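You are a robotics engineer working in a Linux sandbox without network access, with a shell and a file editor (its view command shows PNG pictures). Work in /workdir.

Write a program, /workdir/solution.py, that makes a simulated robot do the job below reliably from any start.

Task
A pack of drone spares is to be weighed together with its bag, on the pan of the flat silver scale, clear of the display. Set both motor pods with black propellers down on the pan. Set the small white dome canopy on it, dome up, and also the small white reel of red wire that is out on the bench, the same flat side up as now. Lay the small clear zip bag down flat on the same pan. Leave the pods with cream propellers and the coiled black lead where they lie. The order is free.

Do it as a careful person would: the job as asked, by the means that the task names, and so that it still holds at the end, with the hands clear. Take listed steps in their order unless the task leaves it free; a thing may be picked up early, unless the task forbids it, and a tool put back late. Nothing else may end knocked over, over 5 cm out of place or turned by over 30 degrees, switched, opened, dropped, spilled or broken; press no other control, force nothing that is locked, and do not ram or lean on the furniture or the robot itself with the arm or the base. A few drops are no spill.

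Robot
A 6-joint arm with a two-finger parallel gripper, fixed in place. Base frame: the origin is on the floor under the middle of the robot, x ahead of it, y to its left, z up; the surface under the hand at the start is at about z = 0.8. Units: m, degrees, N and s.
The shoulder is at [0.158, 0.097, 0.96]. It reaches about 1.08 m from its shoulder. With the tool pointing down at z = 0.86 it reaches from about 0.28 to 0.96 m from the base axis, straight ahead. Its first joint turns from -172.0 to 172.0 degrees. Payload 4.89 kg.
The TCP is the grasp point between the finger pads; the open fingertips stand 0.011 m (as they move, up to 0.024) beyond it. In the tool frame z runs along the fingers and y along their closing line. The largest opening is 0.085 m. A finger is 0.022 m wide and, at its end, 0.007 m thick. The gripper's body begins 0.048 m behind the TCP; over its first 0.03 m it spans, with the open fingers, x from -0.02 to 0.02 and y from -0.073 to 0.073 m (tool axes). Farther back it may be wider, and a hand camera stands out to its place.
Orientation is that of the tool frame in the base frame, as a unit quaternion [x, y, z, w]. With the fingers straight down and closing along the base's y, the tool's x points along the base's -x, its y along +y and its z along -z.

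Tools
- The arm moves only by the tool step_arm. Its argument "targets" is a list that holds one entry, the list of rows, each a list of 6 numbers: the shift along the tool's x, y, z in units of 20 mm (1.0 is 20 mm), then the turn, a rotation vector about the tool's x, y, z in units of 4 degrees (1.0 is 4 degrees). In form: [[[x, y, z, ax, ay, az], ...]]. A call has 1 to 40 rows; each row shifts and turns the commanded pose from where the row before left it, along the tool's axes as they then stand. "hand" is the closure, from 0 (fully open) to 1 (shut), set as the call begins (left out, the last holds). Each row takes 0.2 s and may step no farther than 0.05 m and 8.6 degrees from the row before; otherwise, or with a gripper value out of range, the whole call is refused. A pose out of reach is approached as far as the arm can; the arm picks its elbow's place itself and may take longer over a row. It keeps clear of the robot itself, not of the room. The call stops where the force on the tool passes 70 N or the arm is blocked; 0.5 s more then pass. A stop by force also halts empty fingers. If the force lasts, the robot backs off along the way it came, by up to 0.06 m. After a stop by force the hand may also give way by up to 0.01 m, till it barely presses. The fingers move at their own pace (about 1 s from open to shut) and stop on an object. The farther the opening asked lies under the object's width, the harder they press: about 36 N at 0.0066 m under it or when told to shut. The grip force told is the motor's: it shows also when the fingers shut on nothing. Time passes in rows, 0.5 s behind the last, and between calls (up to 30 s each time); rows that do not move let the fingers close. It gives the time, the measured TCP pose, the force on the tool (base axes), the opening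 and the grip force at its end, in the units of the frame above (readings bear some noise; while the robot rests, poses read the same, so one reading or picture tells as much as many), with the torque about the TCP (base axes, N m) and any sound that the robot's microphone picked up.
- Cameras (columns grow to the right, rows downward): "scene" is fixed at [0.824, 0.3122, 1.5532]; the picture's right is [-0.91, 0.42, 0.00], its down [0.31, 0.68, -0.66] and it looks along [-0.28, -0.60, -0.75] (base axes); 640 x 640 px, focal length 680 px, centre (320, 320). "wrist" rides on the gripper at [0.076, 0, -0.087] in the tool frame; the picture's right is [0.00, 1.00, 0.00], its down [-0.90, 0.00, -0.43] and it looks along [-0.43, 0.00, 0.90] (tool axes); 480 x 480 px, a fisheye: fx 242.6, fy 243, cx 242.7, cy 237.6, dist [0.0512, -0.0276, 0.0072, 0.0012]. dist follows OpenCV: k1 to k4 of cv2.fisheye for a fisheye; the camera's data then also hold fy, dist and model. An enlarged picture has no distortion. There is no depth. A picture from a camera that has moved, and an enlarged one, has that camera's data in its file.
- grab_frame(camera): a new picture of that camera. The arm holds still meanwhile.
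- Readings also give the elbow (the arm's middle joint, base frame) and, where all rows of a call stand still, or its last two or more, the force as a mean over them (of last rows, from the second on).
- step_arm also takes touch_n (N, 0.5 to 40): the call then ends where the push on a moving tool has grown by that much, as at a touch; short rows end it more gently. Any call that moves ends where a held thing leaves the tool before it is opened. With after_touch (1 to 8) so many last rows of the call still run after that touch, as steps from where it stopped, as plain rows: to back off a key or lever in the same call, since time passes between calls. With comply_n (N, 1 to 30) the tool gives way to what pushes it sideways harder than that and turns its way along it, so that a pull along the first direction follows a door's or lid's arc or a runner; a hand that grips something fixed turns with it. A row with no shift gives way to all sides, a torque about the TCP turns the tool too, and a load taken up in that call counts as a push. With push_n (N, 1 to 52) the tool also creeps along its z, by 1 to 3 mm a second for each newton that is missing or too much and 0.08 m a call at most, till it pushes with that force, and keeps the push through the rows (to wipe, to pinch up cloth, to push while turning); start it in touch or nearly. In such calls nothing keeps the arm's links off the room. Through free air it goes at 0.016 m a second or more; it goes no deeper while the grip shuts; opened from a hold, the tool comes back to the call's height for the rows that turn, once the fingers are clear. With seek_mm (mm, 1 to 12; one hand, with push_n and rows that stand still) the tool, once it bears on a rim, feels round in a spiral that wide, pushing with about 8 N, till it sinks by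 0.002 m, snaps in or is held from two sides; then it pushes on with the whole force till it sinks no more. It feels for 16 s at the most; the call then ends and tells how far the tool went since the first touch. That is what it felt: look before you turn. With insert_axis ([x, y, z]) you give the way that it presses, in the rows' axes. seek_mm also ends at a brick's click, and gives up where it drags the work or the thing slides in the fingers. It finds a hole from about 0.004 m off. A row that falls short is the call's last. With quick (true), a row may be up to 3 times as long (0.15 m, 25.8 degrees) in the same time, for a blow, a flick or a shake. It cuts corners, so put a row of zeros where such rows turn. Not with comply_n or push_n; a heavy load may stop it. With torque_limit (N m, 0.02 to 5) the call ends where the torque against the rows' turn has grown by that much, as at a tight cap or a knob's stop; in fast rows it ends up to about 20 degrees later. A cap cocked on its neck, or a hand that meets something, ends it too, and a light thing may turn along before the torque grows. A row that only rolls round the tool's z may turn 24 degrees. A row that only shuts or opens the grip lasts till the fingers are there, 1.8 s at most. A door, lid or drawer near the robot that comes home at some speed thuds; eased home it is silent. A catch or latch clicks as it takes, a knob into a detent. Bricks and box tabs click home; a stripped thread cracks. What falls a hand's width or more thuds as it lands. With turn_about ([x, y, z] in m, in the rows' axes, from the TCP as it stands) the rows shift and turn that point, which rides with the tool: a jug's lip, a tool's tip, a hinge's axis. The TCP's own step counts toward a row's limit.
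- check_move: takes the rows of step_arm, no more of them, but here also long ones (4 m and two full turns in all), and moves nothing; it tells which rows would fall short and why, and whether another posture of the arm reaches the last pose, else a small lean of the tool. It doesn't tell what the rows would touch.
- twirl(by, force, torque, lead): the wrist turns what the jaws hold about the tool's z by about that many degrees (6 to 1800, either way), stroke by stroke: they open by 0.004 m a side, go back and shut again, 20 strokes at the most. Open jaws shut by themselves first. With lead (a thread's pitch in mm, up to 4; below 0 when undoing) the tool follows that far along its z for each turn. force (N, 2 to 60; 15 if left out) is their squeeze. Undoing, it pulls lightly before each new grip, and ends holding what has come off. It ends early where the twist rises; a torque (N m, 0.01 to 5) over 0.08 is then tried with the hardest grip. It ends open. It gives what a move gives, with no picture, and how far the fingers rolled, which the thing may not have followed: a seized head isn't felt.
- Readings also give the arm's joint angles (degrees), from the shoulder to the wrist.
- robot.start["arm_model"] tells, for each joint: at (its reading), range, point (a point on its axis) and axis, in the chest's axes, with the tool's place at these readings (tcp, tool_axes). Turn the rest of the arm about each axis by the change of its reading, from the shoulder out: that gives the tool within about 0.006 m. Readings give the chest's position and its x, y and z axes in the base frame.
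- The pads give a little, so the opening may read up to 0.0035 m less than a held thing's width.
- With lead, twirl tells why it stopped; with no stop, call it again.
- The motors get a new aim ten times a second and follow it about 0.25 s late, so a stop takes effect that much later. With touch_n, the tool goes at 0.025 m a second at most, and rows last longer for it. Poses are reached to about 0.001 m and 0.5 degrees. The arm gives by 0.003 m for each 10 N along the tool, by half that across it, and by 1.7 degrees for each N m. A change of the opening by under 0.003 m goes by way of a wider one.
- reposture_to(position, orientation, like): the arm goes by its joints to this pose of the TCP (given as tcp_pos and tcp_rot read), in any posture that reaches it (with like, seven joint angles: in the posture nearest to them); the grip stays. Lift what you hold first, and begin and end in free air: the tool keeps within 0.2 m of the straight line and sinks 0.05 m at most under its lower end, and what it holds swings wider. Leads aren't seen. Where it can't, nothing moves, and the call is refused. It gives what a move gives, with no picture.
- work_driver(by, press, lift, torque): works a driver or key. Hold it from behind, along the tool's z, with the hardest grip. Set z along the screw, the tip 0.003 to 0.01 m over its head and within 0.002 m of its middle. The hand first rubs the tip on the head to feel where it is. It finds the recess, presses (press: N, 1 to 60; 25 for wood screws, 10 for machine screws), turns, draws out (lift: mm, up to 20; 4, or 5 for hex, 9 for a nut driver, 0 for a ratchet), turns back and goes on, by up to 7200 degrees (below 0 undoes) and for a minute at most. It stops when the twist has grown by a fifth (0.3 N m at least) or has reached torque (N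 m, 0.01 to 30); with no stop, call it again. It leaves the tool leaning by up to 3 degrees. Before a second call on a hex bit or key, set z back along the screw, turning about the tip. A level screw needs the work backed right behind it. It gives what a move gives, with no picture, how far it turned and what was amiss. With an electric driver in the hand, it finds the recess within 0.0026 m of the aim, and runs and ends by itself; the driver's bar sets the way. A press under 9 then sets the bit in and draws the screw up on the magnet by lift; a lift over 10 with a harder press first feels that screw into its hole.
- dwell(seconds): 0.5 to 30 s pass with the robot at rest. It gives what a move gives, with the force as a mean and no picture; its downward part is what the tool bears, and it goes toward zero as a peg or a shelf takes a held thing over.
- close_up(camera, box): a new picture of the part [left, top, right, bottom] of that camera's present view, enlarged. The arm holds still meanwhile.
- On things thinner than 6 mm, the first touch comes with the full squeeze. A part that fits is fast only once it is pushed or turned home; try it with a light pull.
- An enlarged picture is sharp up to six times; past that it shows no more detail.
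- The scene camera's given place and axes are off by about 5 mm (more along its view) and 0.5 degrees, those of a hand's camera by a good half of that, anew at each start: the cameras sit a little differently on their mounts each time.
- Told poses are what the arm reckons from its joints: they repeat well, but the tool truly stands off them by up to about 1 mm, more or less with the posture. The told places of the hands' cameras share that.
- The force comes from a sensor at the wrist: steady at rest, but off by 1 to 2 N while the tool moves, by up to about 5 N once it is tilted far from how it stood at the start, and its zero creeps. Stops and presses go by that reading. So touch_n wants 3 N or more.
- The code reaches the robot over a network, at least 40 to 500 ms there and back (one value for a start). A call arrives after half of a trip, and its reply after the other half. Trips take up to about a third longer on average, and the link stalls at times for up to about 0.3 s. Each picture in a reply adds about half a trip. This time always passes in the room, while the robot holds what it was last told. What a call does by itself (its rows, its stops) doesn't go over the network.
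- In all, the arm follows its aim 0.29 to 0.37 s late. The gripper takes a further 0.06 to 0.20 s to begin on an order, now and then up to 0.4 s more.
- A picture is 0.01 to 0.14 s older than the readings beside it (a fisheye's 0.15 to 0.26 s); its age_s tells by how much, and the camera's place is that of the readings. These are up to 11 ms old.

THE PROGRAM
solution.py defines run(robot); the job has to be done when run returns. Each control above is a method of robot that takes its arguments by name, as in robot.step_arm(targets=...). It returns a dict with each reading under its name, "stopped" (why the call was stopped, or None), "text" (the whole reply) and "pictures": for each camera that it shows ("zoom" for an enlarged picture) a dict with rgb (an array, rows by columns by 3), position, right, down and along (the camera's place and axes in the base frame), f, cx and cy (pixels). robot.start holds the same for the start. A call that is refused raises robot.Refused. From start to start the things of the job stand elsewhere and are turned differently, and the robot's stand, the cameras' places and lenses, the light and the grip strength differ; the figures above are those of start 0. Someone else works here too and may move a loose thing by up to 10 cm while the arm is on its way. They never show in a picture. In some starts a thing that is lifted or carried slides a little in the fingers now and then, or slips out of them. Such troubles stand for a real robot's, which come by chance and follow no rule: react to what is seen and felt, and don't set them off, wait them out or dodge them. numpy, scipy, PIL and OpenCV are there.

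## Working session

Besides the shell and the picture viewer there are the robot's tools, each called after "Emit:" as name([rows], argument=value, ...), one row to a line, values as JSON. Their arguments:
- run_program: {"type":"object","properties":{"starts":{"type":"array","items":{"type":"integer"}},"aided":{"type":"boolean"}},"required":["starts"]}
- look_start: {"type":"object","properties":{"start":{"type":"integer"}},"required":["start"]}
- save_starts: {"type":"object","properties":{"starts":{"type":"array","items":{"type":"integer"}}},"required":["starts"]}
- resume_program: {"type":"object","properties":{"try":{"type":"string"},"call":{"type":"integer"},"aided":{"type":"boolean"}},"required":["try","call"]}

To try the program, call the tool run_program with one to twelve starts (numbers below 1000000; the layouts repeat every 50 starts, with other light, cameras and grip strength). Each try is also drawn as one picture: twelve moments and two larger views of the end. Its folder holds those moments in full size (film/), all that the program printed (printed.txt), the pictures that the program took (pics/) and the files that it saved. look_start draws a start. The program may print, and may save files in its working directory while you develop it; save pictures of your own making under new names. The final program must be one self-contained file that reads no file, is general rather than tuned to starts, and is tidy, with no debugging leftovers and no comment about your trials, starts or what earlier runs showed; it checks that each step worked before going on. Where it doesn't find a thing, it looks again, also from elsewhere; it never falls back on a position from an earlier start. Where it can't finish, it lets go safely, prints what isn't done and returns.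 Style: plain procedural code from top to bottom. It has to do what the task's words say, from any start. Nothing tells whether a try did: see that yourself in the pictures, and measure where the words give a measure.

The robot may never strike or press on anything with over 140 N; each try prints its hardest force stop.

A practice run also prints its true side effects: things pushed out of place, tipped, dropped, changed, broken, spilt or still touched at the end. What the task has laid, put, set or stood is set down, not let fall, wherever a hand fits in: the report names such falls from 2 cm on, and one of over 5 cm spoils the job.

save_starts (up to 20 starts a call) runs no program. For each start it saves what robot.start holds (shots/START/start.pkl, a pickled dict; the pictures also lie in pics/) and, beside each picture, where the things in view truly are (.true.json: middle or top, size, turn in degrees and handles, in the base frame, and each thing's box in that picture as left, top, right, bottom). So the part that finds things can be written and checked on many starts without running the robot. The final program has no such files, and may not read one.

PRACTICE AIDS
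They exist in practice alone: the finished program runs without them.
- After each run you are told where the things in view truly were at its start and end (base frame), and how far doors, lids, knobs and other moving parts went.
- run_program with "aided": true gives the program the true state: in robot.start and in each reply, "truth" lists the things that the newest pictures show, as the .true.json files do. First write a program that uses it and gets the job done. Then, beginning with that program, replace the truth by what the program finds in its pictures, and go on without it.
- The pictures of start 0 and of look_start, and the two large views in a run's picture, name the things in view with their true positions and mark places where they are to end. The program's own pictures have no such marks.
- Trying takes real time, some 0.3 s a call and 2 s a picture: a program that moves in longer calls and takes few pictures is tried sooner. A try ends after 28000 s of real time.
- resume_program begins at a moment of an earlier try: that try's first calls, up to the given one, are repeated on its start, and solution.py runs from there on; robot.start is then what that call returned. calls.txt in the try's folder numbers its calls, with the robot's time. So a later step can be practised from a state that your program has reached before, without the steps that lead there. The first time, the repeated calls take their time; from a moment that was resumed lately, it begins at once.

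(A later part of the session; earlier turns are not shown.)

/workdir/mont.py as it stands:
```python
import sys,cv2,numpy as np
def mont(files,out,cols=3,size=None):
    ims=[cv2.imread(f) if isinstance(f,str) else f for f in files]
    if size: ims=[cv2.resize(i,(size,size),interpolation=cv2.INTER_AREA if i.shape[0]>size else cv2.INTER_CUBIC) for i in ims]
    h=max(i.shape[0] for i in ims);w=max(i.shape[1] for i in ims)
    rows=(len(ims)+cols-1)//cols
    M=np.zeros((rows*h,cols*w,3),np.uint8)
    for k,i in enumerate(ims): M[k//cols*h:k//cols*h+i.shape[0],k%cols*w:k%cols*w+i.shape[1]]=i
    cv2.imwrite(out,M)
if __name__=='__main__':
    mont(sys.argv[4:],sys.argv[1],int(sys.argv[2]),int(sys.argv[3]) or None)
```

Emit:
run_program(starts=[0], aided=true)

```text
start 0: the program ran to its end; ended at 33 s after 38 calls; force stops 0; side effects: none; picture: runs/003_start0/film.png
truly, at the start (base frame, m): black anticlockwise motor pod middle [0.842, -0.026, 0.818], turned 178.0 degrees; bench scale pan top [0.578, -0.2, 0.818], turned -90.0 degrees; black anticlockwise motor pod middle [0.789, 0.016, 0.821], turned 87.0 degrees; drone canopy middle [0.818, -0.089, 0.809], turned -90.0 degrees; wire reel middle [0.551, -0.471, 0.811], turned 58.0 degrees; zip bag middle [0.567, -0.016, 0.804], its own corners [[0.522, 0.017, 0.805], [0.516, -0.041, 0.806], [0.61, -0.05, 0.804], [0.615, 0.008, 0.805]], 100% lying open; bench scale tare button middle [0.474, -0.255, 0.819], slid to -0.0 (shut 0.0, open 0.002); bench scale middle [0.56, -0.2, 0.809], turned -90.0 degrees; arm card middle [0.732, -0.174, 0.801], turned -88.0 degrees; throttle dial middle [0.8, -0.37, 0.852], turned to 0.0 degrees (shut 0.0, open 120.0); flight cell middle [0.718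, -0.496, 0.804], turned -7.0 degrees; thrust stand middle [0.83, -0.33, 0.846], turned -90.0 degrees; micro plug middle [0.678, -0.044, 0.802], turned -93.0 degrees; thrust stand switch middle [0.866, -0.282, 0.841], turned to 0.0 degrees (shut 0.0, open 24.0); charging lead middle [0.707, -0.03, 0.801]; flight cell middle [0.71, -0.552, 0.804], turned 6.0 degrees
truly, at the end (base frame, m): black anticlockwise motor pod middle [0.842, -0.026, 0.818], turned 178.0 degrees; bench scale pan top [0.578, -0.2, 0.818], turned -90.0 degrees; black anticlockwise motor pod middle [0.789, 0.016, 0.821], turned 87.0 degrees; drone canopy middle [0.818, -0.089, 0.809], turned -90.0 degrees; wire reel middle [0.551, -0.471, 0.811], turned 58.0 degrees; zip bag middle [0.567, -0.016, 0.804], its own corners [[0.522, 0.017, 0.805], [0.516, -0.041, 0.806], [0.61, -0.05, 0.804], [0.615, 0.008, 0.805]], 100% lying open; flight cell middle [0.718, -0.496, 0.804], turned -7.0 degrees; flight cell middle [0.71, -0.552, 0.804], turned 6.0 degrees; flight cell middle [0.718, -0.608, 0.804], turned 19.0 degrees; bench scale tare button middle [0.474, -0.255, 0.819], slid to -0.0 (shut 0.0, open 0.002); charger mode slider middle [0.802, -0.516, 0.838], slid to 0.0 (shut 0.0, open 0.032); throttle dial middle [0.8, -0.37, 0.852], turned to 0.0 degrees (shut 0.0, open 120.0); flight cell middle [0.71, -0.664, 0.804], turned 32.0 degrees; charger start key middle [0.803, -0.586, 0.833], slid to -0.0 (shut 0.0, open 0.002); bench scale middle [0.56, -0.2, 0.809], turned -90.0 degrees; duster middle [0.52, -0.739, 0.804], its own corners [[0.426, -0.664, 0.801], [0.437, -0.833, 0.801], [0.616, -0.82, 0.801], [0.603, -0.657, 0.801]], 95% lying open
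truly, parts that move: bench scale tare button slides from 0 (shut) to 2 (open) mm: -0 at the start, -0 to -0 on the way, -0 at the end; throttle dial turns from 0 (shut) to 120 (open) degrees: 0 at the start, 0 to 0 on the way, 0 at the end; thrust stand switch turns from 0 (shut) to 24 (open) degrees: 0 at the start, 0 to 0 on the way, 0 at the end; propeller turns from 0 (shut) to 360 (open) degrees: 0 at the start, 0 to 0 on the way, 0 at the end; propeller turns from 0 (shut) to 360 (open) degrees: 1.3 at the start, 1.3 to 1.3 on the way, 1.3 at the end; guide cover turns from 0 (shut) to 178 (open) degrees: -0 at the start, -0 to -0 on the way, -0 at the end; propeller turns from 0 (shut) to 360 (open) degrees: 0 at the start, 0 to 0 on the way, 0 at the end; propeller turns from 0 (shut) to 360 (open) degrees: 0 at the start, 0 to 0 on the way, 0 at the end
007 None [] 16.3
go [0.81 0.01 0.92] [0.8101 0.0107 0.9201] 0.16208130496294998 None [] 19.9
{'position': array([0.8112, 0.0883, 1.0063]), 'right': array([ 1.    ,  0.0013, -0.0015]), 'down': array([ 0.0017, -0.9025,  0.4305]), 'along': array([-7.000e-04, -4.305e-01, -9.025e-01]), 'f': 521.3, 'cx': 244.3, 'cy': 228.0, 'age_s': 0.207, 'rgb': (480, 480, 3)}
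2.15 times; it has an f, cx and cy of its own
{'position': array([0.8111, 0.0883, 1.0063]), 'right': array([ 1.    ,  0.0013, -0.0014]), 'down': array([ 0.0018, -0.9025,  0.4306]), 'along': array([-6.000e-04, -4.306e-01, -9.025e-01]), 'f': 1100.4, 'cx': 77.7, 'cy': 125.2, 'age_s': 0.202, 'rgb': (480, 480, 3)}
4.54 times; it has an f, cx and cy of its own
{'position': array([0.8111, 0.0883, 1.0063]), 'right': array([ 1.    ,  0.0013, -0.0015]), 'down': array([ 0.0018, -0.9025,  0.4305]), 'along': array([-6.000e-04, -4.305e-01, -9.025e-01]), 'f': 1111.0, 'cx': 370.5, 'cy': 335.8, 'age_s': 0.188, 'rgb': (480, 480, 3)}
4.58 times; it has an f, cx and cy of its own
go [ 0.6   -0.016  0.92 ] [ 0.6005 -0.0152  0.9194] 0.28069028706444754 None [] 25.1
{'position': array([ 0.5249, -0.0137,  1.0052]), 'right': array([0.0029, 1.    , 0.0014]), 'down': array([ 0.9015, -0.0032,  0.4327]), 'along': array([ 4.327e-01,  1.000e-04, -9.015e-01]), 'f': 476.1, 'cx': 249.8, 'cy': 389.8, 'age_s': 0.21, 'rgb': (480, 480, 3)}
1.96 times; it has an f, cx and cy of its own
go [ 0.6 -0.2  1. ] [ 0.599  -0.2     1.0003] 0.28069028706444754 None [] 28.1
{'position': array([ 0.5235, -0.1984,  1.0863]), 'right': array([0.0032, 1.    , 0.0015]), 'down': array([ 0.9016, -0.0035,  0.4327]), 'along': array([ 4.327e-01, -1.000e-04, -9.016e-01]), 'f': 305.2, 'cx': 243.9, 'cy': 393.6, 'age_s': 0.191, 'rgb': (480, 480, 3)}
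1.26 times; it has an f, cx and cy of its own
go [ 0.56 -0.47  0.92] [ 0.5606 -0.4706  0.921 ] 0.5374781129160213 None [] 31.5
{'position': array([ 0.4847, -0.4692,  1.0068]), 'right': array([-0.0068,  1.    , -0.0044]), 'down': array([0.9001, 0.0081, 0.4357]), 'along': array([ 0.4357, -0.001 , -0.9001]), 'f': 1116.4, 'cx': 253.1, 'cy': 373.7, 'age_s': 0.202, 'rgb': (480, 480, 3)}
4.60 times; it has an f, cx and cy of its own
{'position': array([0.824 , 0.3122, 1.5532]), 'right': array([-0.9095,  0.4157,  0.    ]), 'down': array([ 0.3113,  0.6811, -0.6627]), 'along': array([-0.2755, -0.6028, -0.7488]), 'f': 3109.0, 'cx': 822.9, 'cy': -786.3, 'age_s': 0.101, 'rgb': (640, 640, 3)}
4.57 times; it has an f, cx and cy of its own
```

```bash
cd /workdir; ls runs/003_start0 runs/003_start0/pics; head -c 3000 runs/003_start0/printed.txt; cat runs/003_start0/calls.txt | cut -c1-200
```

```text
runs/003_start0:
calls.txt
film
film.png
pics
printed.txt
shots.pkl
solution.py

runs/003_start0/pics:
000_scene.json
000_scene.png
000_wrist.json
000_wrist.png
002_wrist.json
002_wrist.png
003_zoom.json
003_zoom.png
006_wrist.json
006_wrist.png
007_zoom.json
007_zoom.png
008_wrist.json
008_wrist.png
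009_zoom.json
009_zoom.png
010_wrist.json
010_wrist.png
011_zoom.json
011_zoom.png
012_wrist.json
012_wrist.png
013_zoom.json
013_zoom.png
016_wrist.json
016_wrist.png
017_zoom.json
017_zoom.png
018_wrist.json
018_wrist.png
019_zoom.json
019_zoom.png
020_wrist.json
020_wrist.png
021_zoom.json
021_zoom.png
025_wrist.json
025_wrist.png
026_zoom.json
026_zoom.png
027_wrist.json
027_wrist.png
028_zoom.json
028_zoom.png
029_wrist.json
029_wrist.png
030_zoom.json
030_zoom.png
033_wrist.json
033_wrist.png
034_zoom.json
034_zoom.png
037_wrist.json
037_wrist.png
038_zoom.json
038_zoom.png
040_wrist.json
040_wrist.png
041_zoom.json
041_zoom.png
042_scene.json
042_scene.png
043_zoom.json
043_zoom.png
go [ 0.7  -0.01  1.  ] [ 0.7006 -0.0094  0.9999] 0.11459152082900123 None [] 3.0
time_s: 3.0
tcp_pos: [0.7006, -0.0094, 0.9999]
tcp_rot: [0.001, 1.0, 0.0, 0.0]
ft_force: [0.2, -0.5, -0.1]
mean force: [0.32, 0.22, -0.17]
torque: [0.06, 0.02, -0.01]
finger_gap: 0.0853
grip_force: 0.1
joint angles: [-12.9, 20.9, 0.0, 86.1, 107.0, 90.0, -12.9]
elbow: [0.209, -0.0269, 1.357]
joints allow a turn about the tool's z of: [180.0, -160.0]
chest position: [-0.0, 0.0001, 0.96]
chest axes: [[1.0, 0.0, 0.0], [0.0, 1.0, 0.0], [0.0, 0.0, 1.0]]
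{'position': array([ 0.6251, -0.0082,  1.0862]), 'right': array([-3.e-04,  1.e+00,  3.e-04]), 'down': array([9.024e-01, 2.000e-04, 4.310e-01]), 'along': array([ 4.310e-01,  4.000e-04, -9.024e-01]), 'f': 766.5, 'cx': 246.0, 'cy': 118.7, 'age_s': 0.215, 'rgb': (480, 480, 3)}
3.16 times; it has an f, cx and cy of its own
go [ 0.78 -0.01  0.92] [ 0.78   -0.0104  0.9197] 0.0 None [] 5.4
{'position': array([ 0.7044, -0.0093,  1.0062]), 'right': array([-3.e-04,  1.e+00,  1.e-04]), 'down': array([9.023e-01, 2.000e-04, 4.311e-01]), 'along': array([ 4.311e-01,  3.000e-04, -9.023e-01]), 'f': 516.9, 'cx': 244.4, 'cy': 209.7, 'age_s': 0.187, 'rgb': (480, 480, 3)}
2.13 times; it has an f, cx and cy of its own
{'position': array([ 0.7044, -0.0092,  1.0062]), 'right': array([-4.e-04,  1.e+00,  1.e-04]), 'down': array([9.023e-01, 3.000e-04, 4.311e-01]), 'along': array([ 4.311e-01,  3.000e-04, -9.023e-01]), 'f': 1092.6, 'cx': 326.5, 'cy': 25.4, 'age_s': 0.206, 'rgb': (480, 480, 3)}
4.50 times; it has an f, cx and cy of its own
{'position': array([ 0.7044, -0.0092,  1.0062]), 'right': array([-4.e-04,  1.e+00,  1.e-04]), 'down': array([9.023e-01, 3.000e-04, 4.310e-01]), 'along': array([ 4.310e-01,  3.000e-04, -9.023e-01]), 'f': 1116.4, 'cx': 97.1, 'cy': 272.4, 'age_s': 0.192, 'rgb': (480, 480, 3)}
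4.60 times; it has an f, cx and cy of its own
{'position': array([ 0.7044, -0.0093,  1.0062]), 'right': array([-4.e-04,  1.e+00,  1.e-04]), 'down': array([9.023e-01, 3.000e-04, 4.310e-01]), 'along': array([ 4.310e-01,  3.000e-04, -9.023e-01]), 'f': 1000.2, 'cx': 615.7, 'cy': 152.9, 'age_s': 0.211, 'rgb': (480, 480, 3)}
4.12 times; it has an f, cx and cy of its own
go [ 0.81 -0.03  0.92] [ 0.8101 -0.0298  0.9199] 0.22921742682829027 None [] 11.1
{'position': array([ 0.811 , -0.1047,  1.0063]), 'right': array([-1.    ,  0.0021,  0.0025]), 'down': array([0.0029, 0.9026, 0.4305]), 'along': array([-0.0013,  0.4305, -0.9026]), 'f': 524.0, 'cx': 239.0, 'cy': 238.9, 'age_s': 0.206, 'rgb': (480, 480, 3)}
2.16 times; it has an f, cx and cy of its own
{'position': array([ 0.8109, -0.1047,  1.0063]), 'right': array([-1.    ,  0.0022,  0.0025]), 'down': array([0.003 , 0.9026, 0.4305]), 'along': array([-0.0013,  0.4305, -0.9026]), 'f': 1104.4, 'cx': 422.9, 'cy': 301.9, 'age_s': 0.195, 'rgb': (480, 480, 3)}
4.55 times; it has an f, cx and cy of its own
{'position': array([ 0.8109, -0.1047,  1.0063]), 'right': array([-1.    ,  0.0022,  0.0025]), 'down': array([0.0031 3.0 s step_arm
2 3.2 s grab_frame
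3 3.5 s close_up
4 5.4 s step_arm
5 5.5 s grab_frame
6 5.8 s close_up
7 6.1 s grab_frame
8 6.3 s close_up
9 6.6 s grab_frame
10 6.8 s close_up
11 7.1 s grab_frame
12 7.4 s close_up
13 11.1 s step_arm
14 11.2 s grab_frame
15 11.5 s close_up
16 11.8 s grab_frame
17 12.0 s close_up
18 12.3 s grab_frame
19 12.5 s close_up
20 16.3 s step_arm
21 19.9 s step_arm
22 20.1 s grab_frame
23 20.4 s close_up
24 20.6 s grab_frame
25 20.9 s close_up
26 21.2 s grab_frame
27 21.4 s close_up
28 25.1 s step_arm
29 25.3 s grab_frame
30 25.6 s close_up
31 28.1 s step_arm
32 28.3 s grab_frame
33 28.6 s close_up
34 31.5 s step_arm
35 31.7 s grab_frame
36 31.9 s close_up
37 32.2 s grab_frame
38 32.5 s close_up
```

```bash
cd /workdir/runs/003_start0/pics; python3 ../../../mont.py ../../../v/a.png 3 640 003_zoom.png 007_zoom.png 009_zoom.png 011_zoom.png 013_zoom.png 006_wrist.png;  python3 ../../../mont.py ../../../v/b.png 3 640 017_zoom.png 019_zoom.png 021_zoom.png 026_zoom.png 028_zoom.png 030_zoom.png;  python3 ../../../mont.py ../../../v/c.png 2 640 034_zoom.png 038_zoom.png 041_zoom.png 043_zoom.png
```

```text
(no output)
```

View /workdir/v/a.png

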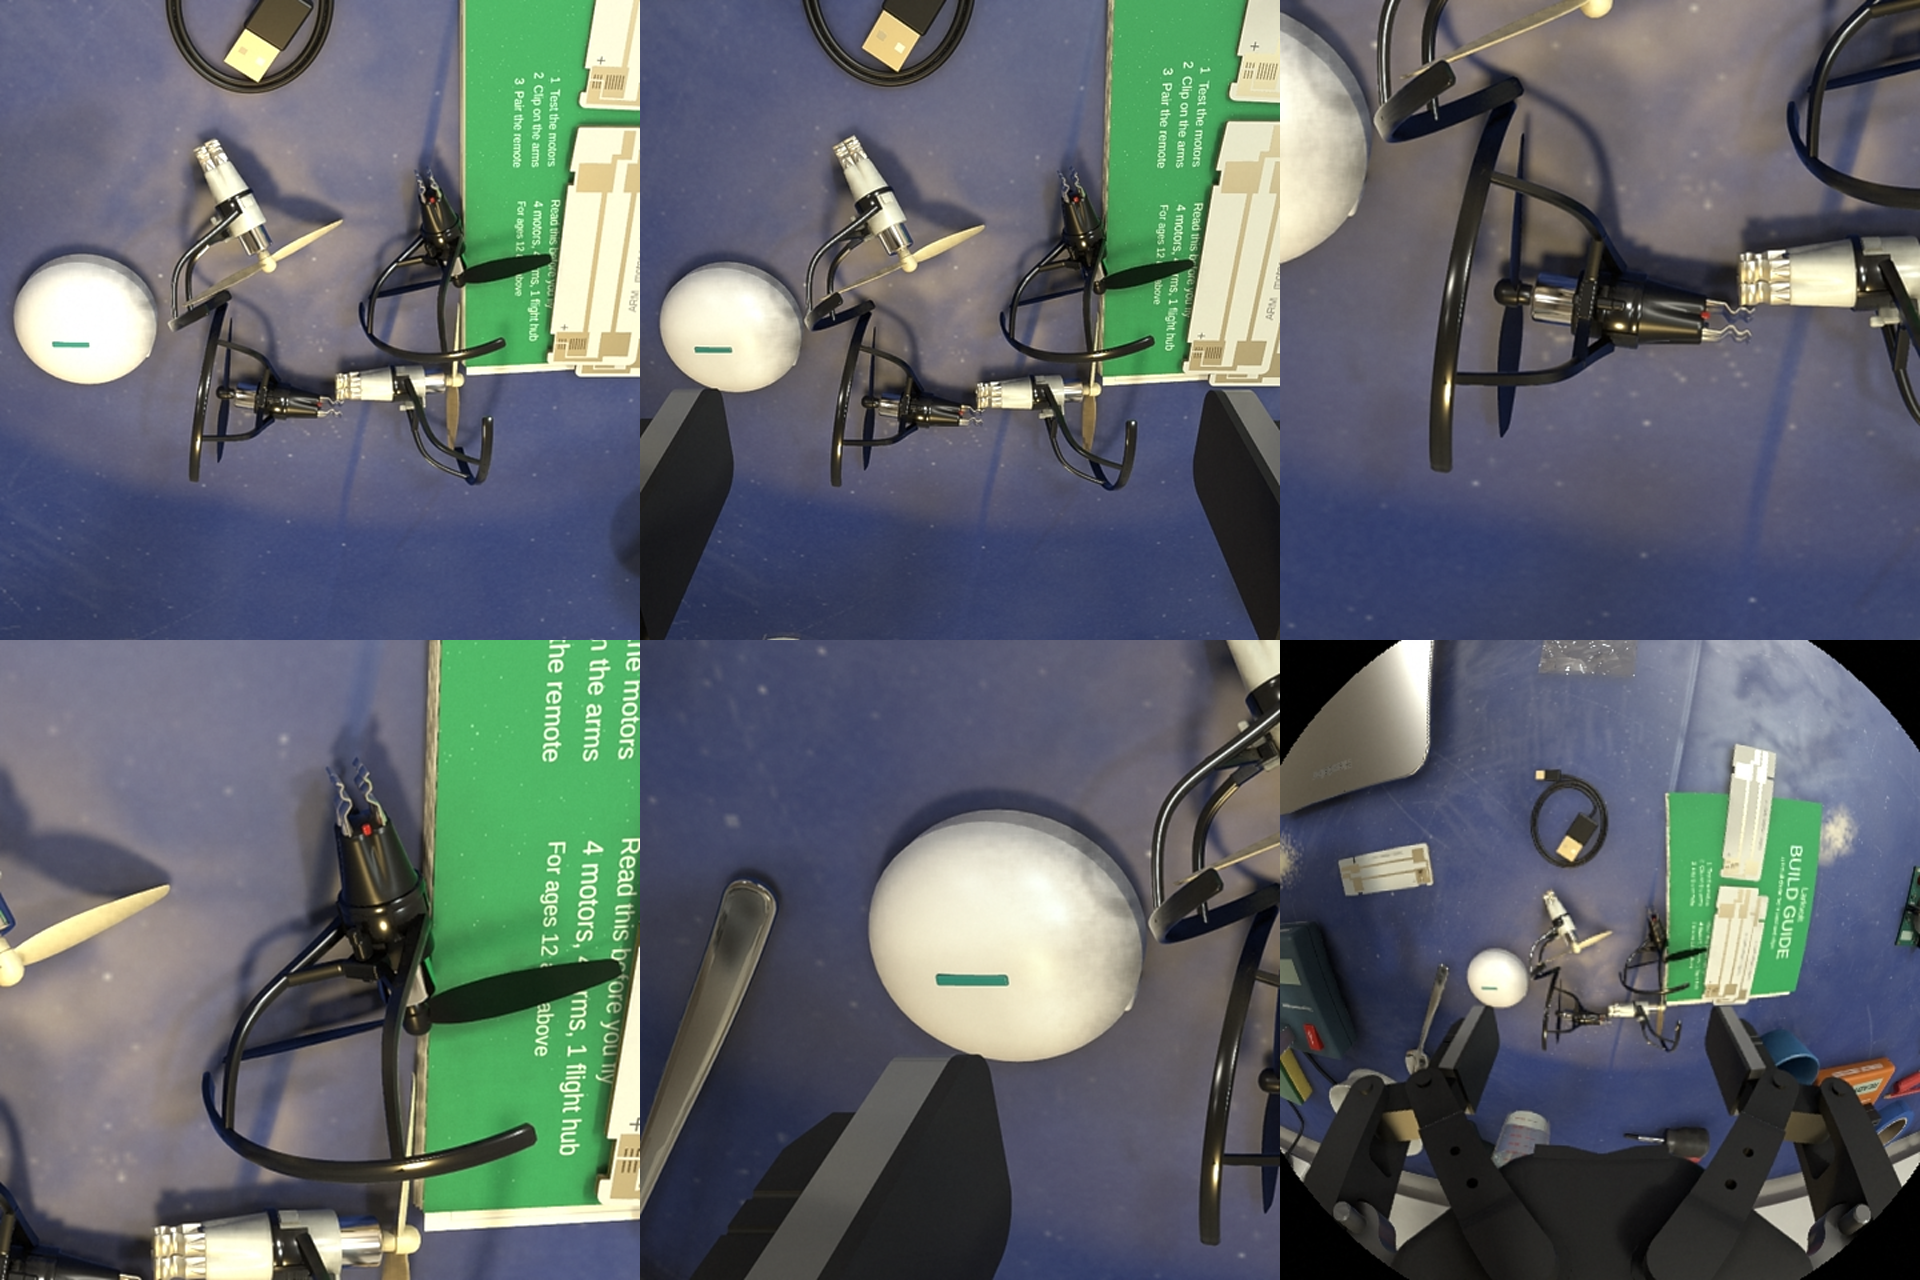

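View /workdir/v/b.png

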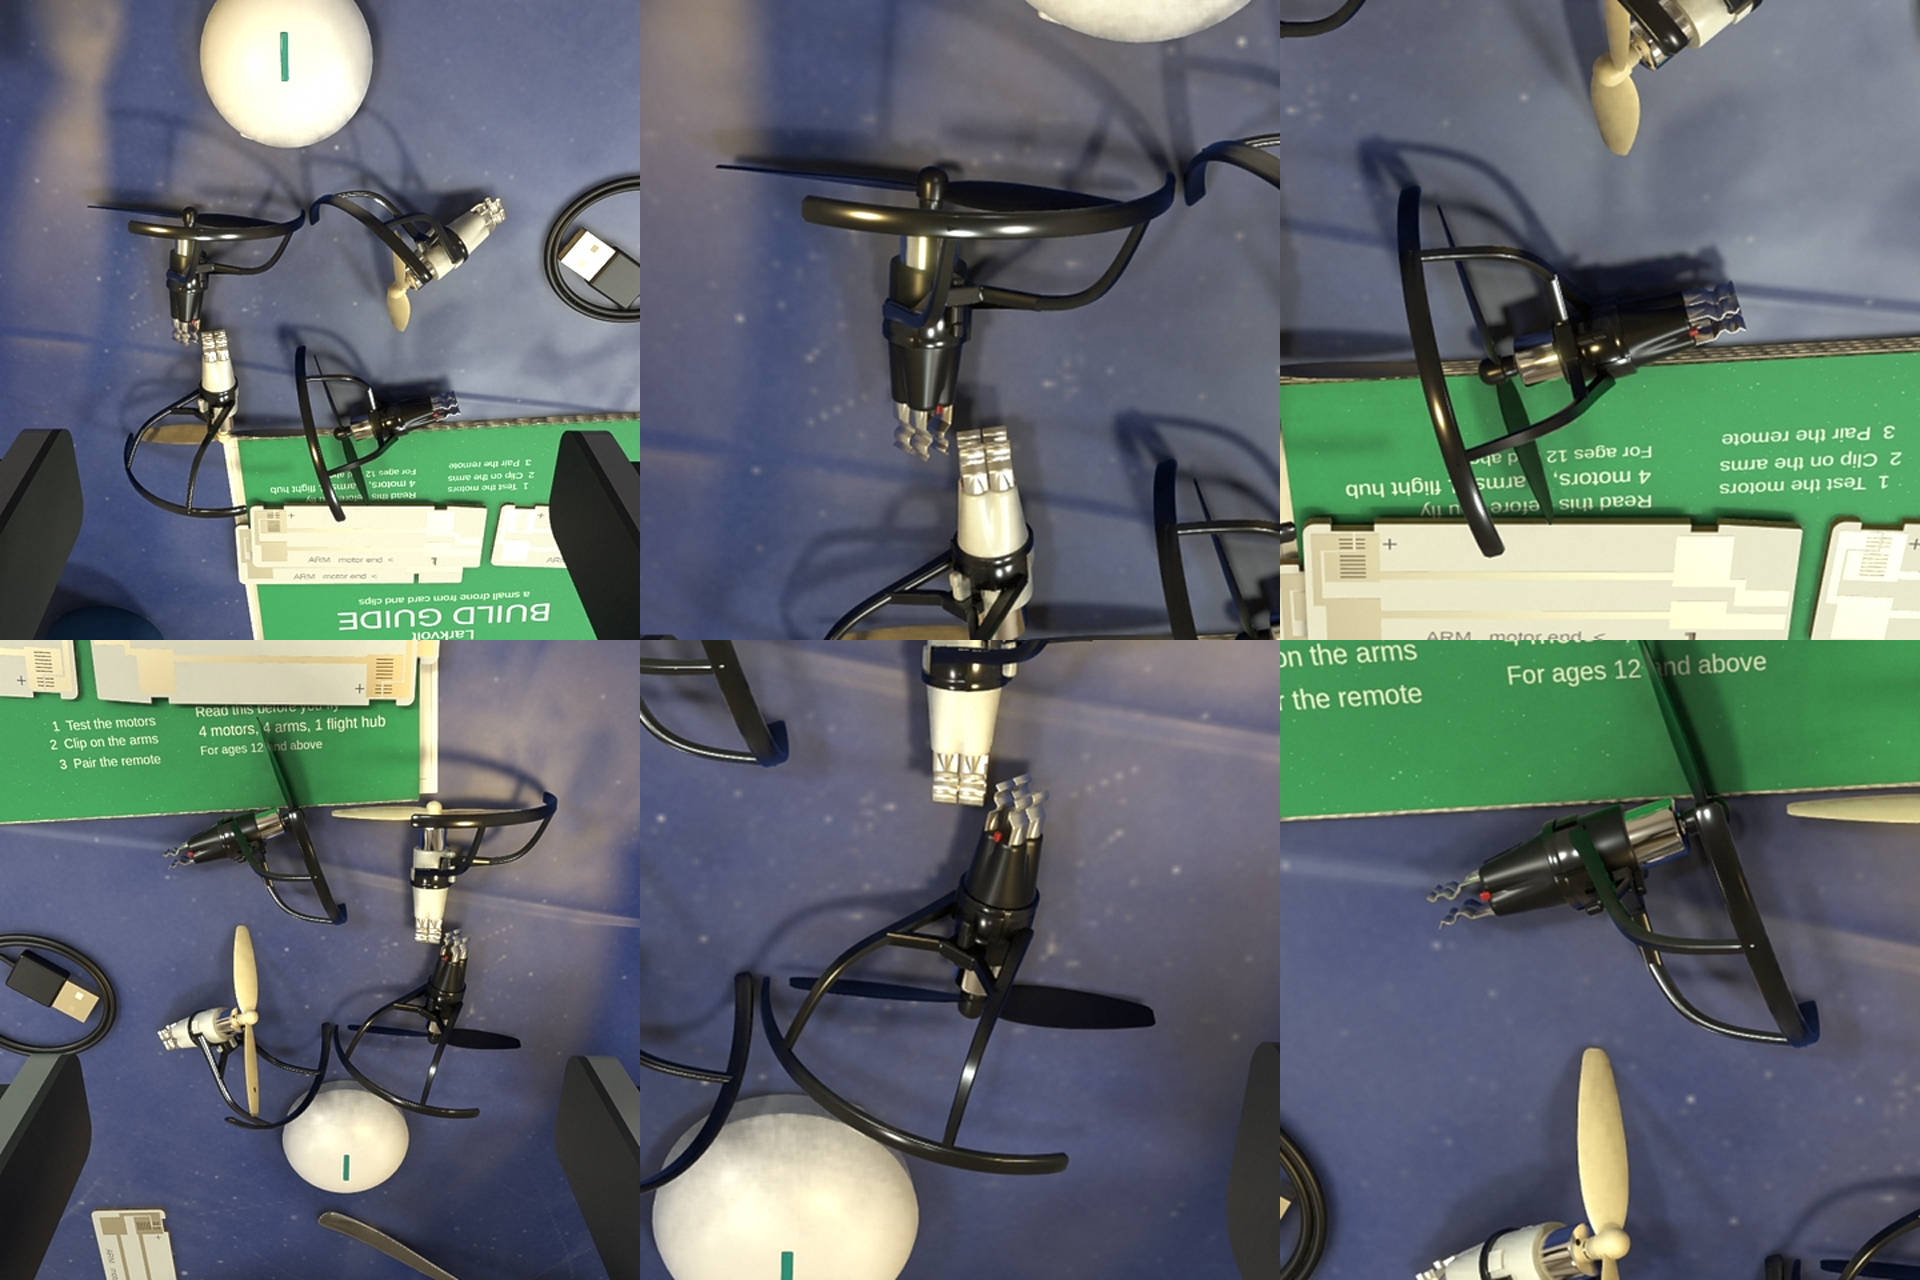

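View /workdir/v/c.png

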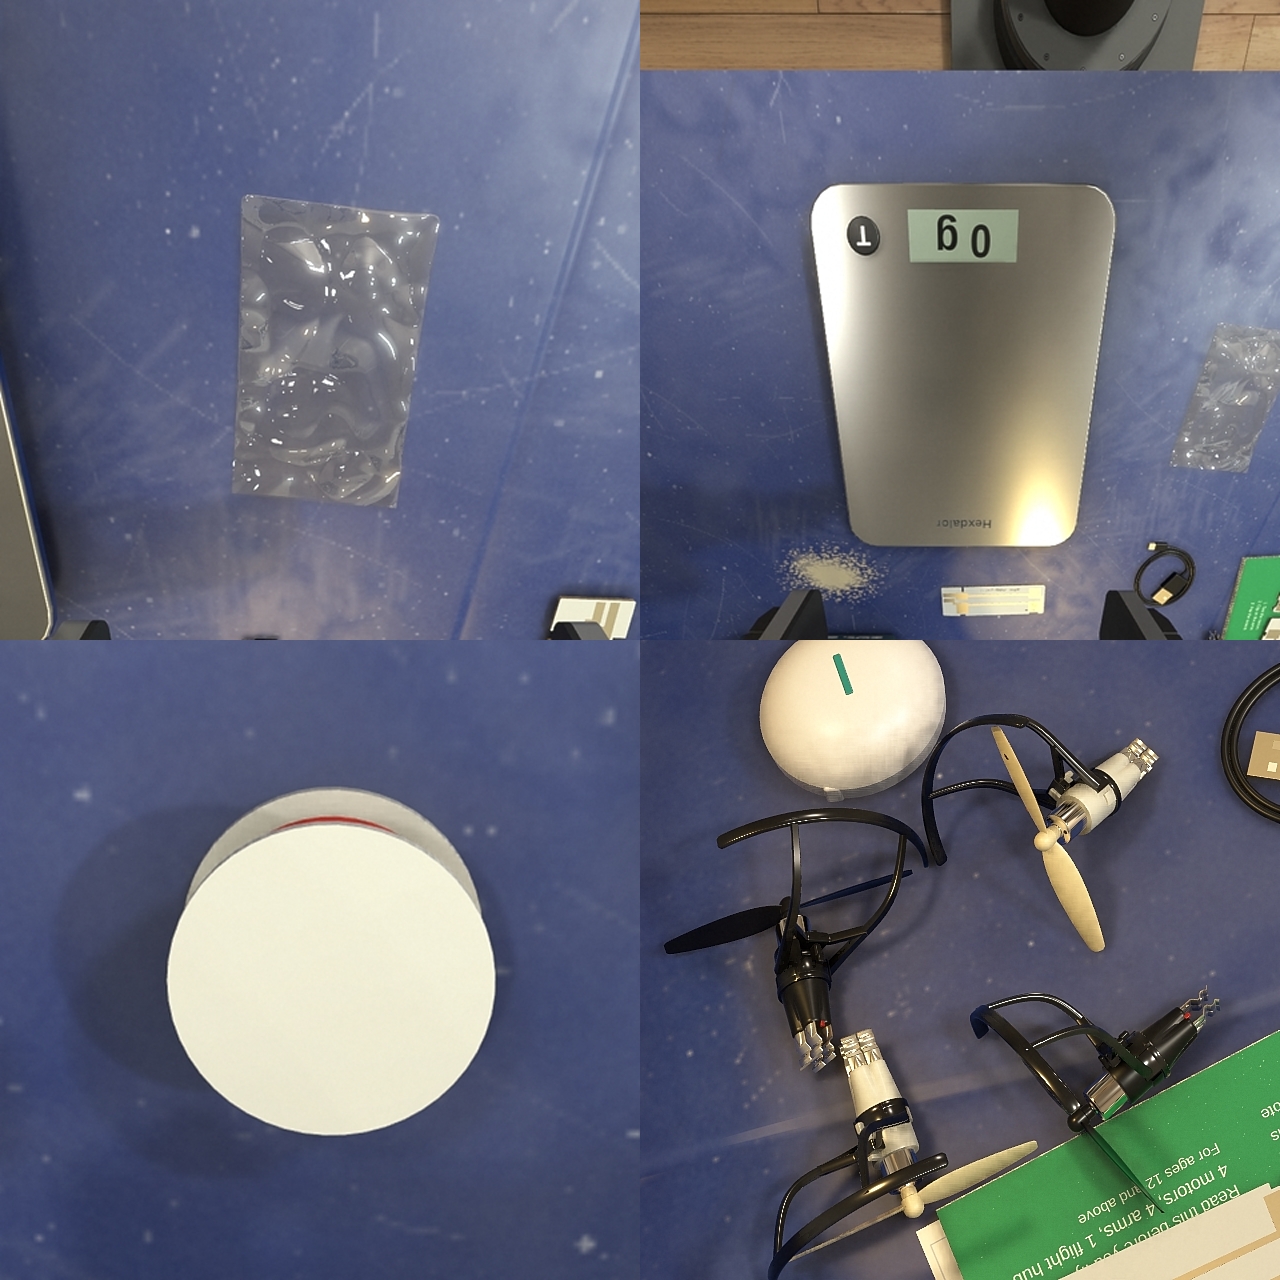

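```bash
cd /workdir; python3 mont.py v/a.png 4 480 shots/{12,13,14,15,16,17,18,19,20,21,22,23}/pics/000_scene.png; python3 mont.py v/b.png 4 480 shots/{24,25,26,27,28,29,30,31,32,33,34,35,36,37,38,39}/pics/000_scene.png
```

```text
(no output)
```

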